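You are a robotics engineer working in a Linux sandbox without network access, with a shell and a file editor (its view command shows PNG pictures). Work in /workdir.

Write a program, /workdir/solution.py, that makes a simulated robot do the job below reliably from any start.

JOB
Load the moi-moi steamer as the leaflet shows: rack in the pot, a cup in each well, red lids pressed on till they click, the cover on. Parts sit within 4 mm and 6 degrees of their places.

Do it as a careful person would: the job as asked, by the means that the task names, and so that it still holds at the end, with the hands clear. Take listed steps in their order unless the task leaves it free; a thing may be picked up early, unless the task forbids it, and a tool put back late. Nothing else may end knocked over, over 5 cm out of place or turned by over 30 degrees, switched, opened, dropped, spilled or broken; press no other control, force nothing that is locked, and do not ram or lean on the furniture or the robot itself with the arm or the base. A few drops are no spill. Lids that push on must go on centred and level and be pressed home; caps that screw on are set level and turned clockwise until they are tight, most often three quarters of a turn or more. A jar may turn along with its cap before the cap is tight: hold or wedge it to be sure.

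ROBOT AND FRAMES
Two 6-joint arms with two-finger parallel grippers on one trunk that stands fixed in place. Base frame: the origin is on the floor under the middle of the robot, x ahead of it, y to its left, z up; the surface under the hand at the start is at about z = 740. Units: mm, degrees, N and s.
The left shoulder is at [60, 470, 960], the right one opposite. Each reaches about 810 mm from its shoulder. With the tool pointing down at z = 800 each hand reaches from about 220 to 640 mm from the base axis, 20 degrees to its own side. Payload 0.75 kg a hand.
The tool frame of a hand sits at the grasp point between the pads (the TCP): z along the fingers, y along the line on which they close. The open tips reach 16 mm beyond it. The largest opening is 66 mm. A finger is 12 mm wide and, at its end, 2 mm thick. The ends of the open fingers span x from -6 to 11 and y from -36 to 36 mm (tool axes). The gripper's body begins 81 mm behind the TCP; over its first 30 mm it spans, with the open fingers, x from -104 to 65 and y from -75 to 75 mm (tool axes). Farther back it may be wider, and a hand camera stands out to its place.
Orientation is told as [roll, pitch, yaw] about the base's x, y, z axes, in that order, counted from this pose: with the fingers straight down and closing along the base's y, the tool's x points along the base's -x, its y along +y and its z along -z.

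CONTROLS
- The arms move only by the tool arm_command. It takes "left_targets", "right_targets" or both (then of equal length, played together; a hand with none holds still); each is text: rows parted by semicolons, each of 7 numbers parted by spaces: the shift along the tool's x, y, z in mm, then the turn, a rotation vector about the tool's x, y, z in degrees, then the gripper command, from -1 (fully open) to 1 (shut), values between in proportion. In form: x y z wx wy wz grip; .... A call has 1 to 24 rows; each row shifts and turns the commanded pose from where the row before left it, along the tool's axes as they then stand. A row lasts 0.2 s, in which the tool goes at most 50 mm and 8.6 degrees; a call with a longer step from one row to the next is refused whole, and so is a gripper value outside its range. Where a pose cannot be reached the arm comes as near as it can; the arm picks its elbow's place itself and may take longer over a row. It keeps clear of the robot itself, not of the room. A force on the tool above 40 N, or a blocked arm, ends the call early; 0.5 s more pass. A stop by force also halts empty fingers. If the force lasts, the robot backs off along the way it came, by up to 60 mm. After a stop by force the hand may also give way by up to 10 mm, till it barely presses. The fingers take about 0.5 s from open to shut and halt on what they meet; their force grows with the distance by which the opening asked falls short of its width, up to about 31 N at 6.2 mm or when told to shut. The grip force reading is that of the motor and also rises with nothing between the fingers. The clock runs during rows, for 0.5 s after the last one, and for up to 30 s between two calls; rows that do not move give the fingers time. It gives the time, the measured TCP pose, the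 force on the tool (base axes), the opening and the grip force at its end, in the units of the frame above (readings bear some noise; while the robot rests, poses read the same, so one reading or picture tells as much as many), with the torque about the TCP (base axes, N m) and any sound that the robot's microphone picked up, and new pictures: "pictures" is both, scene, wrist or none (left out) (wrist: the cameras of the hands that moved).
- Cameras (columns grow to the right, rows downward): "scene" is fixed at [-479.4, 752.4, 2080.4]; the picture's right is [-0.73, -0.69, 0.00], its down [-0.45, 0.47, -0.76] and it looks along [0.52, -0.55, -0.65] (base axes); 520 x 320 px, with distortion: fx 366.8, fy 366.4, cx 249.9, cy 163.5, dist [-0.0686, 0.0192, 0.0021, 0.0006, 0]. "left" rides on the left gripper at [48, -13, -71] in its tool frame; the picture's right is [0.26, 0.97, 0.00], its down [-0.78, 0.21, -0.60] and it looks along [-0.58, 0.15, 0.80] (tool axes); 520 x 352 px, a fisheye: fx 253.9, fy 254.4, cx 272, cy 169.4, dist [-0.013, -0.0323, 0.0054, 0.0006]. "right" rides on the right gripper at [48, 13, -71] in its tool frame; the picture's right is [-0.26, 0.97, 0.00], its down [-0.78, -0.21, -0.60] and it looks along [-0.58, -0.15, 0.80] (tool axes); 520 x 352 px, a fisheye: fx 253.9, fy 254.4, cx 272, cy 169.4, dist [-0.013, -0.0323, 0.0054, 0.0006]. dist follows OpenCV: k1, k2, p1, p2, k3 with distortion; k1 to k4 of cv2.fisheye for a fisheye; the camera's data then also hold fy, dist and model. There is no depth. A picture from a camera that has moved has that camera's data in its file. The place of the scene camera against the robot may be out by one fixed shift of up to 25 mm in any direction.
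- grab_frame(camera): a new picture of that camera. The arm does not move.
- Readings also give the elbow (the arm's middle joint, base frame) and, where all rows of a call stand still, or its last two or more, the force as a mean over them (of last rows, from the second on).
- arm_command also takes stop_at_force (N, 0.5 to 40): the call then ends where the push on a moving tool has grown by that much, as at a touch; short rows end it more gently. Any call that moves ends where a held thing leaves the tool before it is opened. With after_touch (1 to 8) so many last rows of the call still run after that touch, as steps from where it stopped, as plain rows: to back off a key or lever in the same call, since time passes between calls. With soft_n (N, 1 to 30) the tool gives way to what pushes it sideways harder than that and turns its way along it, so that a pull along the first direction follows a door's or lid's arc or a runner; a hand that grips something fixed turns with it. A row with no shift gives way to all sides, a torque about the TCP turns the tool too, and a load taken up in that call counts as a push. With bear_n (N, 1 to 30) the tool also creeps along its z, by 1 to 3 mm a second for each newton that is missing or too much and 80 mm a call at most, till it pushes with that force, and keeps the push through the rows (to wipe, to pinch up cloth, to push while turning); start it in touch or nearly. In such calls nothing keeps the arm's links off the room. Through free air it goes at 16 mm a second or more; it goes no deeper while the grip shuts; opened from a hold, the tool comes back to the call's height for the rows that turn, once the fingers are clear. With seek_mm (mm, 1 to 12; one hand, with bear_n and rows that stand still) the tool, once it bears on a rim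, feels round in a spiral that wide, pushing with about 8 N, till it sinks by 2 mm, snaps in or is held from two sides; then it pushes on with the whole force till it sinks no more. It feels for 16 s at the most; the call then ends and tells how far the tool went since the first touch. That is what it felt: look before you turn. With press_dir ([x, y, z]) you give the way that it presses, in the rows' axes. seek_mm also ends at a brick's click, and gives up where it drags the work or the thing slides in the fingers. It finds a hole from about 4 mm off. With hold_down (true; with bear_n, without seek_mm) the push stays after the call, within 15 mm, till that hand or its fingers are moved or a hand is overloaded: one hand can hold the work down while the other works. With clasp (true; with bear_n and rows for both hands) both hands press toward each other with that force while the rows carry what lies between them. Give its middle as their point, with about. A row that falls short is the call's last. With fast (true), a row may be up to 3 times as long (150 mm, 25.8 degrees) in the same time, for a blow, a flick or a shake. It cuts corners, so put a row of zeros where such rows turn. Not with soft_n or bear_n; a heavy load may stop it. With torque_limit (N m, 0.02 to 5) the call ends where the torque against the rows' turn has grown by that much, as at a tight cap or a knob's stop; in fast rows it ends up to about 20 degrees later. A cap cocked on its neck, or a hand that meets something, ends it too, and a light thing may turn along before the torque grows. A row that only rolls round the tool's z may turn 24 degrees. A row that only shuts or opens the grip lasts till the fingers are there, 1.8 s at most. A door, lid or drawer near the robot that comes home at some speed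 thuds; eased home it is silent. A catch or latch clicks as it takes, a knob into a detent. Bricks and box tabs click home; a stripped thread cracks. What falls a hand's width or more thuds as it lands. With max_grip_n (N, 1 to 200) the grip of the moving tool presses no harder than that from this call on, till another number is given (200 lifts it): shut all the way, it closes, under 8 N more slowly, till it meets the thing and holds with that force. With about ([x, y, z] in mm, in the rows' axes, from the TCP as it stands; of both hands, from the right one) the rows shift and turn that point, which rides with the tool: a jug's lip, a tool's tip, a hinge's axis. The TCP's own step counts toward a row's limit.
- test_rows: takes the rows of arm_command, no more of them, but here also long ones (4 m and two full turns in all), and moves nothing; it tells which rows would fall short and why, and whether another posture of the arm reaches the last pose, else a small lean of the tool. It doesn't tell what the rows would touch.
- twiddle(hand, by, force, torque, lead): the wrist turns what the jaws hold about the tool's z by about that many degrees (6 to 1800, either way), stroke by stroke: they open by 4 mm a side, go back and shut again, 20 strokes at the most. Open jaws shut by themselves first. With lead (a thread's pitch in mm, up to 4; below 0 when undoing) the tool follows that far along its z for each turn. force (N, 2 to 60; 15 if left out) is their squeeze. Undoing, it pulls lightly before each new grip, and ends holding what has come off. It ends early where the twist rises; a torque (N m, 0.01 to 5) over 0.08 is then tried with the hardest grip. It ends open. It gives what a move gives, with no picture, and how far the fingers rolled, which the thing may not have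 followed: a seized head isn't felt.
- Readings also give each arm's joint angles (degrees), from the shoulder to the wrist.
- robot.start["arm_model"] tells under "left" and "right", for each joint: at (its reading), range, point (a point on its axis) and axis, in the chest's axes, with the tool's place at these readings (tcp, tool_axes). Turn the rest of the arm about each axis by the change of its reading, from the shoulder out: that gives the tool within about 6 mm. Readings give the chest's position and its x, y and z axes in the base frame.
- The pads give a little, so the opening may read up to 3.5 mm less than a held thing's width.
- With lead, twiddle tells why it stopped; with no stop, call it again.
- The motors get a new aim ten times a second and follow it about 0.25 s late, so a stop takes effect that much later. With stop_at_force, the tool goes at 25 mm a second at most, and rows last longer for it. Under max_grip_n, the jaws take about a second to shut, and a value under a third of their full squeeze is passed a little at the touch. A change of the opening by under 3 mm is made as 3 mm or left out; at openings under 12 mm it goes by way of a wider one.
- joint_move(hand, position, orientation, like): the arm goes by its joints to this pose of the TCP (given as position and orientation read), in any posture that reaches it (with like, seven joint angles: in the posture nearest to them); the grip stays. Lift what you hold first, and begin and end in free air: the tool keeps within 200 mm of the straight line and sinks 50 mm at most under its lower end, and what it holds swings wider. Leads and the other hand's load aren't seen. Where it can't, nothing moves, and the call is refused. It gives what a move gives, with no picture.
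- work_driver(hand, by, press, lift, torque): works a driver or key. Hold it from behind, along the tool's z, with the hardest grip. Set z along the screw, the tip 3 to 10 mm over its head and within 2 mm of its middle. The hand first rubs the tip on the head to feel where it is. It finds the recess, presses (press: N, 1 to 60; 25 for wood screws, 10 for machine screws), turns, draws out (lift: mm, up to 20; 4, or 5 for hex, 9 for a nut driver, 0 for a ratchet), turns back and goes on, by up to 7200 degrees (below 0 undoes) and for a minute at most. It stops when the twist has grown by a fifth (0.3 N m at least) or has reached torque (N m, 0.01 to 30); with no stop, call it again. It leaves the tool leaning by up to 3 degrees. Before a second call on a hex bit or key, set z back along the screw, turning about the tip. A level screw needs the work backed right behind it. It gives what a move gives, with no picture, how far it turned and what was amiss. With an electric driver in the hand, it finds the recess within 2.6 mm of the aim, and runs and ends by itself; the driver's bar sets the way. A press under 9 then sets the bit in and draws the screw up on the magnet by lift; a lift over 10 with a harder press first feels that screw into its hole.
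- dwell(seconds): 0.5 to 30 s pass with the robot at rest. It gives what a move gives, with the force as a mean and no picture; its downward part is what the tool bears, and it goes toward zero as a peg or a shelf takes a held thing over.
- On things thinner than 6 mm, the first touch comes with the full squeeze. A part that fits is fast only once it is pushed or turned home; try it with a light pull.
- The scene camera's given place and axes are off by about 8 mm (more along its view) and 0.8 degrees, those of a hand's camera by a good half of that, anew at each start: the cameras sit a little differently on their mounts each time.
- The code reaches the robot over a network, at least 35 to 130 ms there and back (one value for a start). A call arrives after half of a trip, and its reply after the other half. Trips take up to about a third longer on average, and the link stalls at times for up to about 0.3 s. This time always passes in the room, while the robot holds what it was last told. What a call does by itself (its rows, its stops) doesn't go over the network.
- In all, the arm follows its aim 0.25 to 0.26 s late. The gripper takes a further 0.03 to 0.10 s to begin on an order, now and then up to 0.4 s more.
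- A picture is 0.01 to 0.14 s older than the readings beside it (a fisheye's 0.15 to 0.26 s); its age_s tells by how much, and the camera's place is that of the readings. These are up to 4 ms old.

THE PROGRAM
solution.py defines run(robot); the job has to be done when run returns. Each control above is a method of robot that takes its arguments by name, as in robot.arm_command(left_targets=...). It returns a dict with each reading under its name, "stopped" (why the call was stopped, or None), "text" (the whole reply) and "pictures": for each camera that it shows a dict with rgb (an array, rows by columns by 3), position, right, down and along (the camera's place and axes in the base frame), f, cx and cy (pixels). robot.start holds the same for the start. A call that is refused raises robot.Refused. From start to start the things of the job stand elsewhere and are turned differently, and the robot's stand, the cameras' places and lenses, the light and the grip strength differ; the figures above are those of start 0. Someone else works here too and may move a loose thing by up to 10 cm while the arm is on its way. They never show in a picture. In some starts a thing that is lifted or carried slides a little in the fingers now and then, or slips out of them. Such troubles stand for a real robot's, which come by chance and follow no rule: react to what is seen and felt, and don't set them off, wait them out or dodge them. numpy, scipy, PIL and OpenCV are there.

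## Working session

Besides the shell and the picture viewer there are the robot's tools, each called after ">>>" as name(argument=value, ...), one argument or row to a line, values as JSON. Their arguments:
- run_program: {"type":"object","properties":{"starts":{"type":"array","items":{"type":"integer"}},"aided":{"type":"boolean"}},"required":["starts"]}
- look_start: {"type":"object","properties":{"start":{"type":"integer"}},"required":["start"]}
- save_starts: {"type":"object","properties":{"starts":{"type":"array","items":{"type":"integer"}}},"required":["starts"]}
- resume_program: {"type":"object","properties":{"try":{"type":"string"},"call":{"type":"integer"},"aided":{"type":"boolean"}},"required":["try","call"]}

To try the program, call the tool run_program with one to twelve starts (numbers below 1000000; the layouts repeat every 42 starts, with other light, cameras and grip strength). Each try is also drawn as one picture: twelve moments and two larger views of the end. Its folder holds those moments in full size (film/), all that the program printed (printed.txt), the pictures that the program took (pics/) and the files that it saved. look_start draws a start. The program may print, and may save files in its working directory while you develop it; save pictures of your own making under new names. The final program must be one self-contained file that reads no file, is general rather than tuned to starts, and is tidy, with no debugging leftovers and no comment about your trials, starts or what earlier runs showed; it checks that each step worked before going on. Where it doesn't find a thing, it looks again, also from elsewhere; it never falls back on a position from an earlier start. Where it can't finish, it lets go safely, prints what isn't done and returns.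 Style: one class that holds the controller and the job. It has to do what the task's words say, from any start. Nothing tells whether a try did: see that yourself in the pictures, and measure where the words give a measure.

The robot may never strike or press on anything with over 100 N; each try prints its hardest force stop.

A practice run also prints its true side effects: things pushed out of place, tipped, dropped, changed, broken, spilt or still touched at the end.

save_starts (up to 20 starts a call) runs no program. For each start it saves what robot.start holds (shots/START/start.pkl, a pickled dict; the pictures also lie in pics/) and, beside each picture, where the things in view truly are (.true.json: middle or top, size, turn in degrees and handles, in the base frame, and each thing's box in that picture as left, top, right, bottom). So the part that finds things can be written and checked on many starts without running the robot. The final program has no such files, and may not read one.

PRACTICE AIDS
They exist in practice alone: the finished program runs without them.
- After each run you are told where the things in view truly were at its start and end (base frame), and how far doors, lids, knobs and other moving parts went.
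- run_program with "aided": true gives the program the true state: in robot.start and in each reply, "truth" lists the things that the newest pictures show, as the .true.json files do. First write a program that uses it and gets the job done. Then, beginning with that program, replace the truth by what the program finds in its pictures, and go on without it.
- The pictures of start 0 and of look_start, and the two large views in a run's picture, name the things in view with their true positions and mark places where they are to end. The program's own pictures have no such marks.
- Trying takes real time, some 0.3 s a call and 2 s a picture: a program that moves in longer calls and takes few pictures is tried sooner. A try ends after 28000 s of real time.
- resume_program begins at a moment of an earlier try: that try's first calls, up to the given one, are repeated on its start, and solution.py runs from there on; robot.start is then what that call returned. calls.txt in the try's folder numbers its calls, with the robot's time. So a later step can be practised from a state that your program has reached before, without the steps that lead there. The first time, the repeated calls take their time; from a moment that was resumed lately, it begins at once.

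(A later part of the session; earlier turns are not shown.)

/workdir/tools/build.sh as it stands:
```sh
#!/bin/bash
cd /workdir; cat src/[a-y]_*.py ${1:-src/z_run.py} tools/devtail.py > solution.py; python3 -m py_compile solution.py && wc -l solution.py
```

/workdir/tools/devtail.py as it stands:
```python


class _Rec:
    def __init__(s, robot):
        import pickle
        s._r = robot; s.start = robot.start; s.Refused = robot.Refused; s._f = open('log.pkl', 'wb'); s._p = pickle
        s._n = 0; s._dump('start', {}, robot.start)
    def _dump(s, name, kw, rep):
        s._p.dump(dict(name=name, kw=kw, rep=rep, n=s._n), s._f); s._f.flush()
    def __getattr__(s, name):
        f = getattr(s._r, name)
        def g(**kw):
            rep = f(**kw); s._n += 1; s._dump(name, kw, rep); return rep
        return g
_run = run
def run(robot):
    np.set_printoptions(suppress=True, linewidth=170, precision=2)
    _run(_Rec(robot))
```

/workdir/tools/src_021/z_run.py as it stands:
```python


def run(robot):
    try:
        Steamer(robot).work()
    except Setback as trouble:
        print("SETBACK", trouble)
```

```bash
cd /workdir; cat src/i_look.py src/j_hand.py src/k_job.py src/z_run.py
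```

```text
    # ------------------------------------------------------------------ taking stock

    def loose(self, kind):
        """The parts of this kind that stand on the table."""
        return [part for part in self.parts if part.kind == kind and not part.seat]

    def seated(self, kind, well=None):
        """The part of this kind that is in its place, or None."""
        return next((part for part in self.parts if part.kind == kind and part.seat and part.well == well), None)

    def pot(self):
        for part in self.loose("pot"):
            return part
        raise Setback("the pot was not found")

    def steamer(self):
        """The pot and all that is in it."""
        return [part for part in self.parts if part.seat or part.kind == "pot"]

    def rack_error(self):
        """How far the rack in the pot is from its middle, and by how much it is turned from its place."""
        rack = self.seated("rack")
        return (rack.p - rack.seat.p) * [1, 1, 0], wrap(self.rack_turn - FIRST_WELL, 72.0)

    def well_bearing(self, well):
        return self.pot().yaw + FIRST_WELL + self.rack_error()[1] + 72 * well

    def well_place(self, well):
        """Where a cup in this well belongs."""
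        return self.seated("rack").p + WELL_ORBIT * radial(self.well_bearing(well)) + SEAT["cup"]

    def look_from(self, arm, p, R):
        self.travel(arm, p, R, picture=True)
        return self.fresh_view(arm)

    def survey(self):
        """Look the table over with both hands and find what stands on it."""
        views, first = [], not self.shots
        for arm in self.arms:
            own = [self.look_from(arm, np.array([x, y * arm.side, z], float), aim(yaw * arm.side, lean))
                   for x, y, z, yaw, lean in SURVEY]
            if first:
                self.gather_small(own, 15.0)
            views += own
        self.parts = self.gather_small(views, 3.0)
        self.parts += self.find_large(views, ["pot", "rack", "cover"])
        self.table = sum(self.from_above(view, view.colour["table"], TABLE_Z) for view in views) > 0.9
        self.table &= GRID[..., 0] > 140
        for part in self.parts:
            self.table |= off_line(GRID, part.p, part.p) < PARTS[part.kind].radius + 12
        print("survey", " ".join(f"{p.kind}({p.p[0]:.0f},{p.p[1]:.0f})" for p in self.parts))  # dbg
        if not self.loose("rack") or apart(self.pot().p, STATION) < 60:
            self.find_pot(self.pot().p)

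    def sight(self, view, part, doubt=4.0):
        """Fit a known part in a picture, or None."""
        if any(other.seat is part and other.kind in ("lid", "cover") for other in self.parts):
            return None
        if part.kind == "rack" and part.yaw is not None:
            return self.refit(view, "rack", part.p, doubt, turn(2, part.yaw), holes=True)
        return self.refit(view, part.kind, part.p, doubt)

    def look(self, arm):
        """Take in the newest picture and calibrate on the known parts that it shows."""
        view = self.fresh_view(arm)
        for part in self.parts:
            fit = self.sight(view, part)
            if fit:
                self.add_sighting(view, part, fit)
        self.calibrate(1)
        self.update_pose(view)
        return view

    def fit_rack(self, view, p, yaw=None):
        """The rack's fit near p, with its x axis toward one of the wells, or None."""
        fit = self.lock_holes(view, p, 8, np.arange(0.0, 60.0, 1.5) if yaw is None else yaw + np.arange(-4.5, 5, 1.5))
        if not fit or fit.share < 0.12:
            return None
        if yaw is None:
            fit.R = max((fit.R @ turn(2, angle) for angle in range(0, 360, 60)),
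                        key=lambda R: self.well_contrast(view, fit.p, R))
        return fit

    def enter(self, kind, fits, seat=None, well=None):
        """Put a part on the map by its fits, given as pairs of view and fit; None if there is no fit."""
        fits = [(view, fit) for view, fit in fits if fit]
        if not fits:
            return None
        best = max((fit for _, fit in fits), key=lambda fit: fit.share)
        part = self.new_part(kind, best.p, seat, bearing(best.R[:, 0]) if seat else None, well)
        self.parts.append(part)
        for view, fit in fits:
            self.add_sighting(view, part, fit)
        return part

    def find_pot(self, near):
        """Find the pot and what is in it anew, with both hands from above."""
        self.parts = [part for part in self.parts if part not in self.steamer()]
        views = []
        for arm in self.arms:
            yaw = bearing(near - arm.shoulder)
            self.travel(arm, np.r_[(near - 70 * radial(yaw))[:2], TABLE_Z + 240], aim(yaw, -8), picture=True)
            views.append(self.look(arm))
        self.parts += self.find_large(views, ["pot"])
        pot = self.pot()
        for view in views:
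            self.update_pose(view)
        pot.yaw = self.handle_bearing(views, pot)
        if not self.loose("rack"):
            self.inspect(pot, views)
        print("pot", pot.p, pot.yaw, [(p.kind, p.well) for p in self.steamer()[1:]], self.rack_error() if self.seated("rack") else "")  # dbg

    def inspect(self, pot, views):
        """Find what the pot holds."""
        yaw = None if self.rack_turn is None else pot.yaw + self.rack_turn
        rack = self.enter("rack", [(view, self.fit_rack(view, pot.p + SEAT["rack"], yaw)) for view in views], pot)
        if not rack:
            return
        self.rack_turn = rack.yaw - pot.yaw
        for well in range(5):
            cup = self.new_part("cup", self.well_place(well), rack, well=well)
            lid = self.enter("lid", [(view, self.refit(view, "lid", cup.p + SEAT["lid"], leeway=2.5))
                                     for view in views], cup, well)
            if lid:
                self.parts.append(cup)
            else:
                self.closed.discard(well)
                self.enter("cup", [(view, self.refit(view, "cup", cup.p)) for view in views], rack, well)
        self.calibrate()

    # ------------------------------------------------------------------ handling

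    def aim_at(self, arm, part):
        """The fit of the part that the hand is about to take."""
        view = self.look(arm)
        fit = (self.fit_rack(view, part.p, part.yaw) if part.kind == "rack"
               else self.sight(view, part, 3.0) or self.sight(view, part, 6.0))
        if not fit:
            raise Setback(f"a {part.kind} is not where it was")
        print("  aim", fit.p - part.p, round(fit.share, 2), round(tilt_of(fit.R), 1), len(view.shot.sightings))  # dbg
        return fit

    def grasp(self, arm, part, R, shift=0.0, tolerance=2.0):
        """Shut the fingers on a part, with the tool's axes at R. A shift draws the part aside by that much."""
        kind, shape = part.kind, PARTS[part.kind]
        self.travel(arm, self.grip_place(kind, part.p, R) + 75 * UP, R, picture=True)
        fit = self.aim_at(arm, part)
        if self.move(arm, self.grip_place(kind, fit.p, R) + 30 * UP, R, step=20.0, picture=True):
            raise Setback("the hand met something")
        fit = self.aim_at(arm, part)
        self.line_up(arm, self.grip_point(kind), fit.p + shift + (shape.hold - shape.level) * UP, tolerance)
        tool = self.tool_pose(arm)
        width = self.set_opening(arm, 0.0)
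        print("  grip", tool.p + tool.R @ self.grip_point(kind) - fit.p - (shape.hold - shape.level) * UP, width, self.reply[arm.hand + "_gripper_force"])  # dbg
        if abs(width - shape.width) > 6:
            self.set_opening(arm, WIDEST)
            raise Setback(f"the fingers missed a {kind}")
        return Record(kind=kind, p=(fit.p - tool.p) @ tool.R * [1, 0, 1], R=tool.R.T @ turn(2, bearing(fit.R[:, 0])),
                      home=part.p, yaw=bearing(R[:, 1]) - 90)

    def pick(self, arm, part, R):
        """Take a part with the tool's axes at R and lift it."""
        arm.load = self.grasp(arm, part, R)
        self.parts.remove(part)
        tool = self.tool_pose(arm)
        self.move(arm, tool.p + 30 * UP, tool.R, step=12.0, picture=True)
        self.check_load(self.look(arm))

    def check_load(self, view):
        """Find how the load sits in the fingers."""
        load, tool = view.arm.load, view.tool
        if abs(view.width - PARTS[load.kind].width) > 8:
            view.arm.load = None
            raise Setback(f"a {load.kind} slipped from the fingers")
        p, R = tool.p + tool.R @ load.p, tool.R @ load.R
        fits = [self.refit(view, load.kind, p, doubt, R, leeway, load.kind == "rack")
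                for doubt, leeway in ((2.5, 3.0), (5.0, 10.0))]
        fit = max(filter(None, fits), key=lambda fit: fit.share + 0.05 * (fit is fits[0]), default=None)
        if fit:
            print("  load", (fit.p - p) @ tool.R, angle_of(fit.R @ R.T), round(fit.share, 2), round(fit.agree, 2), fit is fits[0], view.width)  # dbg
            load.p, load.R = (fit.p - tool.p) @ tool.R, tool.R.T @ fit.R
        else: print("  LOAD not fitted", view.width)  # dbg

    @staticmethod
    def upright(arm, yaw):
        """Tool axes that hold the load upright, with the camera looking toward `yaw`."""
        axes = arm.load.R.T
        return turn(2, yaw + 90 - bearing(axes[:, 1])) @ axes

    def carry(self, arm, p, yaw, far=False):
        """Bring the load to p, over everything if that is far, and look."""
        R = self.upright(arm, yaw)
        if far:
            self.travel(arm, p - R @ arm.load.p, R, picture=True)
        elif self.move(arm, p - R @ arm.load.p, R, step=15.0, picture=True):
            raise Setback("the load met something")
        view = self.look(arm)
        self.check_load(view)
        return view

    def land(self, arm, goal):
        """Lower the load till it rests. Returns whether that is at the goal's height."""
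        point = arm.load.p
        if self.descend(arm, point, goal + 2.5 * UP):
            self.glide(arm, point, goal - UP)
        self.bear(arm, point, 8.0)
        print("   down", self.place_of(arm, point) - goal, self.force_on(arm))  # dbg
        return self.place_of(arm, point)[2] - goal[2] < 4.0

    def put(self, arm, place, yaw, heights, tolerance, marks=()):
        """Bring the load to rest at a place of the map, corrected by these landmarks.

        It is carried to the first of three heights above the place, aimed from the second
        and lined up at the third. If it catches on something, it is lifted and aimed anew.
        """
        high, aiming, entry = heights
        for tries in range(4):
            self.carry(arm, place + high * UP, yaw, far=not tries)
            view = self.carry(arm, place + aiming * UP, yaw)
            goal = self.as_seen(view, place, marks) if marks else place
            if goal is None:
                raise Setback("the pot is not where it was")
            print("  seen", goal - place, [s.part.kind for s in view.shot.sightings if s.part in marks])  # dbg
            self.line_up(arm, arm.load.p, goal + entry * UP, tolerance)
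            if self.land(arm, goal):
                return goal
            print("  CAUGHT")  # dbg
            self.bear(arm, arm.load.p, 0.0)
        raise Setback(f"a {arm.load.kind} does not go into its place")

    def let_go(self, arm, opening=WIDEST):
        """Ease off, open, rise, and return the picture from there."""
        self.bear(arm, np.zeros(3), 0.0)
        self.set_opening(arm, opening)
        arm.load = None
        tool = self.tool_pose(arm)
        self.move(arm, tool.p + 60 * UP, tool.R, step=15.0, still=0)
        arm.opening = WIDEST
        self.send(arm, [], picture=True)
        return self.look(arm)

    def leave(self, arm, seat=None, well=None):
        """Let go of the load, and put it on the map once it is seen to stand there."""
        kind, p = arm.load.kind, self.place_of(arm, arm.load.p)
        view = self.let_go(arm)
        fit = self.refit(view, kind, self.new_part(kind, p, seat).p)
        part = self.enter(kind, [(view, fit)], seat, well)
        if not part:
            raise Setback(f"a {kind} does not stand where it was set down")
        print("  noted", fit.p - p, round(fit.share, 2), round(tilt_of(fit.R), 1))  # dbg
        self.calibrate(1)
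        return part

    def set_down(self, arm, spot, yaw):
        self.put(arm, spot, yaw, (65, 35, 10), 3.0)
        return self.leave(arm)

    def set_aside(self, part, way):
        """Move a part to a free spot within easy reach."""
        for spot in self.free_spots(part.kind, part.p, way, but=part):
            plan = self.plan(part, spot, LEANS)
            if plan:
                print("aside", part.kind, part.p, spot, plan.arm.hand, plan.lean, plan.take, plan.put)  # dbg
                self.pick(plan.arm, part, aim(plan.take, plan.lean))
                return self.set_down(plan.arm, spot, plan.put)
        raise Setback(f"a {part.kind} cannot be moved to a free spot")

    def drag_pot(self, goal):
        """Hook the shut fingers inside the pot's wall and draw it toward the goal."""
        pot, steamer = self.pot(), self.steamer()
        way = radial(bearing(goal - pot.p))
        tip = np.array([3.0, 0.0, 16.0])
        hooks = []
        for arm, lean, yaw, depth in product(self.arms, LEANS, ALL_YAWS, (35, 28, 22)):
            R, first = aim(yaw, lean), pot.p + 68 * way - depth * UP
            if abs(wrap(yaw - bearing(-way))) > 90 or not self.reaches(arm, first + 40 * UP - R @ tip, R):
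                continue
            gap = self.clearance(first - R @ tip, R, 0.0, steamer)
            end = np.r_[goal[:2], first[2]] + (68 + self.clearance(first - R @ tip, R, 0.0, [pot])) * way
            if gap > 7 and self.reaches(arm, end + 25 * way - R @ tip, R, 6.0):
                cost = abs(wrap(yaw - bearing(-way))) / 5 + lean - depth + apart(arm.shoulder, first) / 20
                hooks.append(Record(cost=cost, arm=arm, R=R, first=first, end=end))
        hook = next((hook for hook in sorted(hooks, key=lambda hook: hook.cost)
                     if self.spares_body(hook.arm, hook.end + 20 * way - hook.R @ tip, hook.R)), None)
        if not hook:
            raise Setback("the pot is out of reach")
        arm, R, first = hook.arm, hook.R, hook.first
        print("drag", arm.hand, pot.p, goal, hook.end, 180 - tilt_of(R), bearing(R[:, 1]) - 90)  # dbg
        self.travel(arm, first + 85 * UP - R @ tip, R, picture=True)
        place = first + self.aim_at(arm, pot).p - pot.p
        self.set_opening(arm, 0.0)
        self.parts = [part for part in self.parts if part not in steamer]
        lead = np.zeros(3)
        while not self.move(arm, place + lead - R @ tip, R, step=12.0, still=0):
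            tool = self.tool_pose(arm)
            behind = place - tool.p - tool.R @ tip
            lead += 0.5 * behind
            left = (hook.end - place + behind) @ way
            print("      drag", behind, lead, self.force_on(arm))  # dbg
            if left < 4 or np.linalg.norm(lead) > 60:
                break
            place += (hook.end - place) * min(25 / (apart(place, hook.end) + 1e-9), 1)
        tool = self.tool_pose(arm)
        self.move(arm, tool.p - 10 * way, R, step=15.0, still=0)
        self.move(arm, tool.p - 10 * way + 60 * UP, R, step=15.0, still=0)
        self.set_opening(arm, WIDEST)
        self.find_pot(goal)

    # ------------------------------------------------------------------ the job

    def bring_pot(self):
        way = self.pot_way()
        for part in self.in_the_way(way):
            self.set_aside(part, way)
        self.drag_pot(way[1])

    def fetch(self, kind, goal, yaws):
        """Take a loose part of this kind in a grip that suits the goal. Returns the plan."""
        parts = sorted(self.loose(kind), key=lambda part: apart(part.p, goal))
        if not parts:
            raise Setback(f"a {kind} was not found")
        for part in parts:
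            plan = self.plan(part, goal, (15, 22), yaws)
            if plan:
                break
        else:
            part = self.set_aside(parts[0], [STATION, STATION])
            plan = self.plan(part, goal, (15, 22), yaws)
        if not plan:
            raise Setback(f"a {kind} cannot be brought to its place")
        print("fetch", kind, part.p, goal, plan.arm.hand, plan.lean, plan.take, plan.put)  # dbg
        self.pick(plan.arm, part, aim(plan.take, plan.lean))
        return plan

    def load_rack(self):
        pot = self.pot()
        place = pot.p + SEAT["rack"]
        plan = self.fetch("rack", place, ALL_YAWS)
        arm = plan.arm
        held = bearing(self.upright(arm, 0.0) @ arm.load.R[:, 0])
        yaws = pot.yaw + FIRST_WELL - held + 72 * np.arange(5)
        best = self.best_yaw(arm, "rack", place, plan.lean, yaws, 30.0, self.parts)
        if not best:
            raise Setback("the rack cannot be turned to suit the pot")
        self.put(arm, place, best[1], (130, 82, 14), 1.5, [pot])
        self.rack_turn = bearing(self.tool_pose(arm).R @ arm.load.R[:, 0]) - pot.yaw
        self.let_go(arm)
        self.find_pot(pot.p)

    def centre_rack(self):
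        """Pinch the rack's knob where it belongs, which draws the rack there, and turn it true."""
        rack, (offset, twist) = self.seated("rack"), self.rack_error()
        plan = self.plan(rack, rack.p, LEANS[:4], bearing(offset) + np.array([90.0, -90.0]), anywhere=False)
        if not plan:
            raise Setback("the rack's knob is out of reach")
        arm = plan.arm
        print("centre", arm.hand, plan.lean, plan.put)  # dbg
        grip = self.grasp(arm, rack, aim(plan.put, plan.lean), -offset, 0.9)
        if abs(twist) > 2:
            tool = self.tool_pose(arm)
            R = turn(2, -twist) @ tool.R
            self.move(arm, tool.p + (tool.R - R) @ grip.p, R)
            self.rack_turn -= twist
        self.parts = [part for part in self.parts if not part.seat]
        self.let_go(arm)
        self.find_pot(rack.p)

    def well_yaws(self, well):
        """The ways to face at a well: outward, so that the fingers pass between the cups."""
        return self.well_bearing(well) + np.arange(-28.0, 29.0, 4.0)

    def load_cup(self, well):
        plan = self.fetch("cup", self.well_place(well), self.well_yaws(well))
        self.put(plan.arm, self.well_place(well), plan.put, (95, 48, WELL_DEPTH + 5), 1.1, self.steamer())
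        self.leave(plan.arm, self.seated("rack"), well)

    def press_home(self, arm, point):
        """Press a lid harder and harder till it clicks."""
        for force in (12, 16, 19, 22, 25, 28, 31, 34):
            if self.clicks or self.bear(arm, point, force):
                break
            print("   press", force, self.place_of(arm, point), self.force_on(arm))  # dbg
        self.bear(arm, point, 8.0)
        return self.clicks > 0

    def load_lid(self, well):
        cup, lid = self.seated("cup", well), self.seated("lid", well)
        self.clicks = 0
        if lid:
            plan = self.plan(lid, lid.p, (15, 22), self.well_yaws(well), anywhere=False)
            if not plan:
                raise Setback("a lid is out of reach")
            plan.arm.load = self.grasp(plan.arm, lid, aim(plan.put, plan.lean), tolerance=1.1)
            self.parts.remove(lid)
        else:
            plan = self.fetch("lid", cup.p + SEAT["lid"], self.well_yaws(well))
            self.put(plan.arm, cup.p + SEAT["lid"], plan.put, (85, 43, 14), 1.0, self.steamer())
        if self.press_home(plan.arm, plan.arm.load.p):
            self.closed.add(well)
        self.leave(plan.arm, cup, well)
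        if len(self.closed) == 5:
            self.find_pot(self.pot().p)

    def load_cover(self):
        pot = self.pot()
        plan = self.fetch("cover", pot.p + SEAT["cover"], ALL_YAWS)
        self.put(plan.arm, pot.p + SEAT["cover"], plan.put, (75, 42, 14), 1.0)
        self.leave(plan.arm, pot)

    def tasks(self):
        """What is not yet done, in order, each with the step that does it."""
        tasks = []
        if not self.seated("rack"):
            tasks.append(("the rack is not in the pot", self.load_rack))
        elif np.linalg.norm(self.rack_error()[0]) > 2.5 or abs(self.rack_error()[1]) > 4:
            tasks.append(("the rack is off its place", self.centre_rack))
        tasks += [(f"well {well + 1} has no cup", partial(self.load_cup, well))
                  for well in range(5) if not self.seated("cup", well)]
        tasks += [(f"no lid has clicked onto cup {well + 1}", partial(self.load_lid, well))
                  for well in range(5) if well not in self.closed]
        if not self.seated("cover"):
            tasks.append(("the cover is not on", self.load_cover))
        return tasks

    def empty_hands(self):
        """Put back what a hand holds, and open both."""
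        for arm in self.arms:
            if arm.load:
                self.set_down(arm, arm.load.home, arm.load.yaw)
            elif arm.opening < WIDEST:
                self.rise(arm)
                self.set_opening(arm, WIDEST)

    def work(self):
        for arm in self.arms:
            self.calibrate_mount(self.make_view(arm, self.robot.start["pictures"][arm.hand]))
        setbacks, mapped = 0, False
        for _ in range(60):
            if not self.tasks() or setbacks > 3:
                break
            try:
                if not mapped:
                    self.empty_hands()
                    self.survey()
                    mapped = True
                elif apart(self.pot().p, STATION) > 22:
                    self.bring_pot()
                else:
                    self.tasks()[0][1]()
            except Setback as trouble:
                print("Setback:", trouble)
                setbacks, mapped = setbacks + 1, False
        for arm in self.arms:
            self.park(arm)
        print("Not done: " + "; ".join(text for text, _ in self.tasks()) if self.tasks() else "The steamer is loaded.")


def run(robot):
    Steamer(robot).work()
```

```bash
cd /workdir; cat >> tools/devtail.py <<'EOF'


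import builtins as _b
_dbg = []
def print(*a, **k):
    if not _dbg:
        _dbg.append(open('dbg.txt', 'w'))
    _b.print(*a, file=_dbg[0], flush=True)
    if str(a[0]).startswith(("Setback", "Not done", "The steamer", "STOPPED", "  CAUGHT")):
        _b.print(*a)
EOF
cat tools/where.py; cat tools/replay.py; cat tools/dev.py; ls runs/023_start0; tail -30 runs/023_start0/printed.txt
```

```text
"""replay a run with the solution it was run with; save the views at each Setback / marked event"""
import sys,pickle,glob,io,contextlib,numpy as np,cv2
sys.path.insert(0,'tools')
exec(open('tools/replay.py').read())
def replay(run,own=True,hook=None,quiet=True):
    g={}
    src=open(glob.glob(f'runs/{run}*/solution.py')[0]).read() if own else open('/tmp/src_all.py').read()
    src=src.split('\nclass _Rec')[0]
    exec(compile(src,'sol','exec'),g)
    r=Replay(run); S=g['Steamer']; s=S(r); ev=[]; last={}
    of=S.fresh_view
    def fv(self,arm):
        v=of(self,arm); v.n=r.n; last['v']=v; return v
    S.fresh_view=fv
    import copy
    def pr(*a,**k):
        t=' '.join(str(x) for x in a)
        if not quiet: print(r.n,t)
        if any(w in t for w in ('Setback','LOAD','CAUGHT','STOPPED')):
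            ev.append(Record(n=r.n,text=t,v=last.get('v'),parts=[copy.copy(p) for p in s.parts],load=[copy.copy(a.load) for a in s.arms]))
    g['print']=pr
    if hook: hook(g,s,r)
    try: s.work()
    except End: pass
    return s,ev
if __name__=='__main__':
    s,ev=replay(sys.argv[1]); ims=[]
    for e in ev:
        print(e.n,e.text[:100],e.v.n)
        im=draw(e.v,scale=1)
        for p in e.parts:
            if ((p.p-e.v.eye)@e.v.axes)[2]>0:
                for u in s.pixels(e.v,p.p+PARTS[p.kind].circles[0][0]*radial(ALL_YAWS)): cv2.circle(im,tuple(u.round().astype(int).tolist()),1,(0,255,0),-1)
        cv2.putText(im,f'{e.n} {e.text[:50]}',(2,12),0,.4,(255,255,255)); ims.append(im)
    ims=ims[:6]
    while len(ims)%2: ims.append(ims[0]*0)
    cv2.imwrite('view/a.png',np.vstack([np.hstack(ims[i:i+2]) for i in range(0,len(ims),2)]))
    for e in ev: e.v.arm=Record(hand=e.v.arm.hand); e.v.shot=None
    pickle.dump([dict(n=e.n,text=e.text,v=vars(e.v),parts=[(p.kind,p.p) for p in e.parts],load=[l and vars(l) for l in e.load]) for e in ev],open('/tmp/ev.pkl','wb'))
"""Replay a logged run through the current source (replies are taken from the log whatever is commanded)."""
exec(open('tools/dev.py').read())
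class End(Exception): pass
class Replay:
    class Refused(Exception): pass
    def __init__(s,run): s.L=load(run); s.start=s.L[0]['rep']; s.n=0; s.diverged=None
    def __getattr__(s,name):
        def g(**kw):
            s.n+=1
            if s.n>=len(s.L): raise End()
            e=s.L[s.n]
            if s.diverged is None and (e['name']!=name or set(e['kw'])!=set(kw)): s.diverged=s.n; print('DIVERGED at',s.n)
            return e['rep']
        return g
import sys,pickle,glob,json,time,numpy as np,cv2
sys.path.insert(0,'tools')
src=''.join(open(f).read() for f in sorted(glob.glob('src/[a-y]_*.py')))
open('/tmp/src_all.py','w').write(src)
exec(compile(src,'/tmp/src_all.py','exec'))
from mont import mont
np.set_printoptions(suppress=True,linewidth=170,precision=2)
NAMES={'steamer pot':'pot','steamer rack':'rack','moi-moi cup':'cup','steamer cover':'cover','red cup lid':'lid'}
def bare(start):
    s=Steamer.__new__(Steamer); s.reply=start; s.arms=[s.make_arm(h) for h in HANDS]; s.shots=[]; s.parts=[]; return s
def start(n): return pickle.load(open(f'shots/{n}/start.pkl','rb'))
def truth(n): return json.load(open(glob.glob(f'shots/{n}/pics/*scene*.true.json')[0]))['things']
def draw(v,fits=(),scale=2,gamma=.8):
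    im=(255*(v.rgb/255)**gamma).astype(np.uint8)[...,::-1]; im=cv2.resize(im,None,fx=scale,fy=scale,interpolation=cv2.INTER_CUBIC)
    for c in cv2.findContours(v.clear,cv2.RETR_LIST,cv2.CHAIN_APPROX_NONE)[0]: cv2.polylines(im,[(c*scale).astype(np.int32)],True,(0,255,255),1)
    for f in fits:
        for u in f.raw[1]: cv2.circle(im,tuple(((u+.5)*scale-.5).round().astype(int)),1,(0,255,0),-1)
    return im
def views_of(n,path,skip=0):
    s=bare(start(n)); V=[]
    for a in s.arms:
        v=s.make_view(a,s.reply['pictures'][a.hand]); s.calibrate_mount(v)
        V.append(s.make_view(a,s.reply['pictures'][a.hand])); V[-1].truth=truth(n)
    L=[e for e in pickle.load(open(path,'rb')) if e['rep'].get('pictures')][skip:]
    for e in L:
        s.reply=e['rep']
        for a in s.arms:
            if a.hand in e['rep']['pictures']:
                v=s.make_view(a,e['rep']['pictures'][a.hand]); v.truth=e['rep'].get('truth'); V.append(v)
    return s,V
def load(run):
    L=[]
    with open(glob.glob(f'runs/{run}*/log.pkl')[0],'rb') as f:
        while True:
            try: L.append(pickle.load(f))
            except EOFError: break
    return L
calls.txt
film
film.png
log.pkl
pics
printed.txt
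solution.py
      miss [-0.66 -0.27  6.41] [-0.2 -0.1  2.2]
      miss [-2.15 -0.04 -2.03] [-3.  -1.2  2.8]
   down [-0.71  0.04  0.05] [ 0.8  0.2 11.6]
  noted [ 1.74 -0.65  0.25] 0.72 0.2
Setback: a lid cannot be brought to its place
survey lid(586,-393) cover(598,-160) pot(328,7)
pot [327.77   6.27 840.03] 7.5 [('rack', None), ('lid', 0), ('cup', 0), ('lid', 1), ('cup', 1), ('lid', 2), ('cup', 2), ('lid', 3), ('cup', 3), ('cup', 4)] (array([ 1.44, -1.1 , -0.  ]), np.float64(-0.30168222613042417))
aside lid [ 585.74 -392.87  751.98] [ 584. -392.  752.] right 15 10.0 10.0
  aim [-0.62  0.03 -0.14] 0.74 0.1 1
  aim [-0.28  0.19  0.2 ] 0.94 0.2 1
      miss [-0.97  0.06 28.99] [-0.7  0.1  2.9]
      miss [-1.51  0.04 20.49] [-2.7 -0.7  2.2]
      miss [-2.37 -0.03 13.35] [-4.2 -1.8  2.4]
      miss [-2.82 -0.06  4.29] [-8.1 -1.   2.8]
      miss [0.45 0.48 0.64] [-8.5 -1.6  2.2]
  grip [0.45 0.48 0.64] 54.6 30.8
  load [ 0.07  0.07 -0.2 ] [0.01 0.11 0.  ] 0.76 1.0 True 54.6
  load [-0.   -0.02  0.03] [ 0.07 -0.06  0.01] 0.78 1.0 True 54.6
  load [ 0.   -0.   -0.07] [-0.01  0.13 -0.  ] 0.78 1.0 True 54.6
  seen [0. 0. 0.] []
      miss [-1.38 -0.07 22.84] [-2.7 -1.5  1.5]
      miss [-1.89 -0.03 14.51] [-4.3 -0.8  2.2]
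      miss [-1.54  0.59  6.54] [-5.3 -1.   2.4]
      miss [-1.39 -0.59 -0.58] [-7.9 -0.7  2.4]
      miss [-1.39 -0.59  6.92] [-7.9 -0.7  2.4]
      miss [-0.7  -1.22 -0.31] [-7.8 -1.3  3.2]
   down [ 1.7  -0.53 -0.05] [-4.5 -1.5 12.7]
  noted [ 0.71 -0.14  0.21] 0.76 0.1
Setback: a lid cannot be brought to its place
Not done: no lid has clicked onto cup 5; the cover is not on
```

View /workdir/start0/pics/000_scene.png

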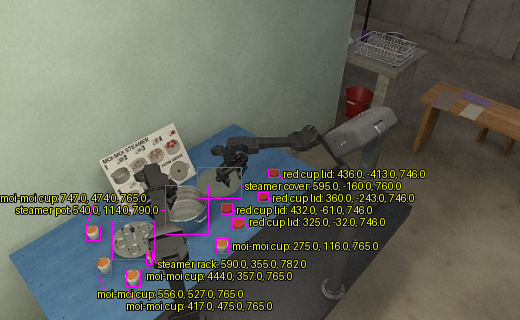

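```bash
cd /workdir; sed -i 's/setbacks > 3/setbacks > 5/; s/apart(self.pot().p, STATION) > 22/apart(self.pot().p, STATION) > 32/' src/k_job.py; tools/build.sh
```

```text
1478 solution.py
```

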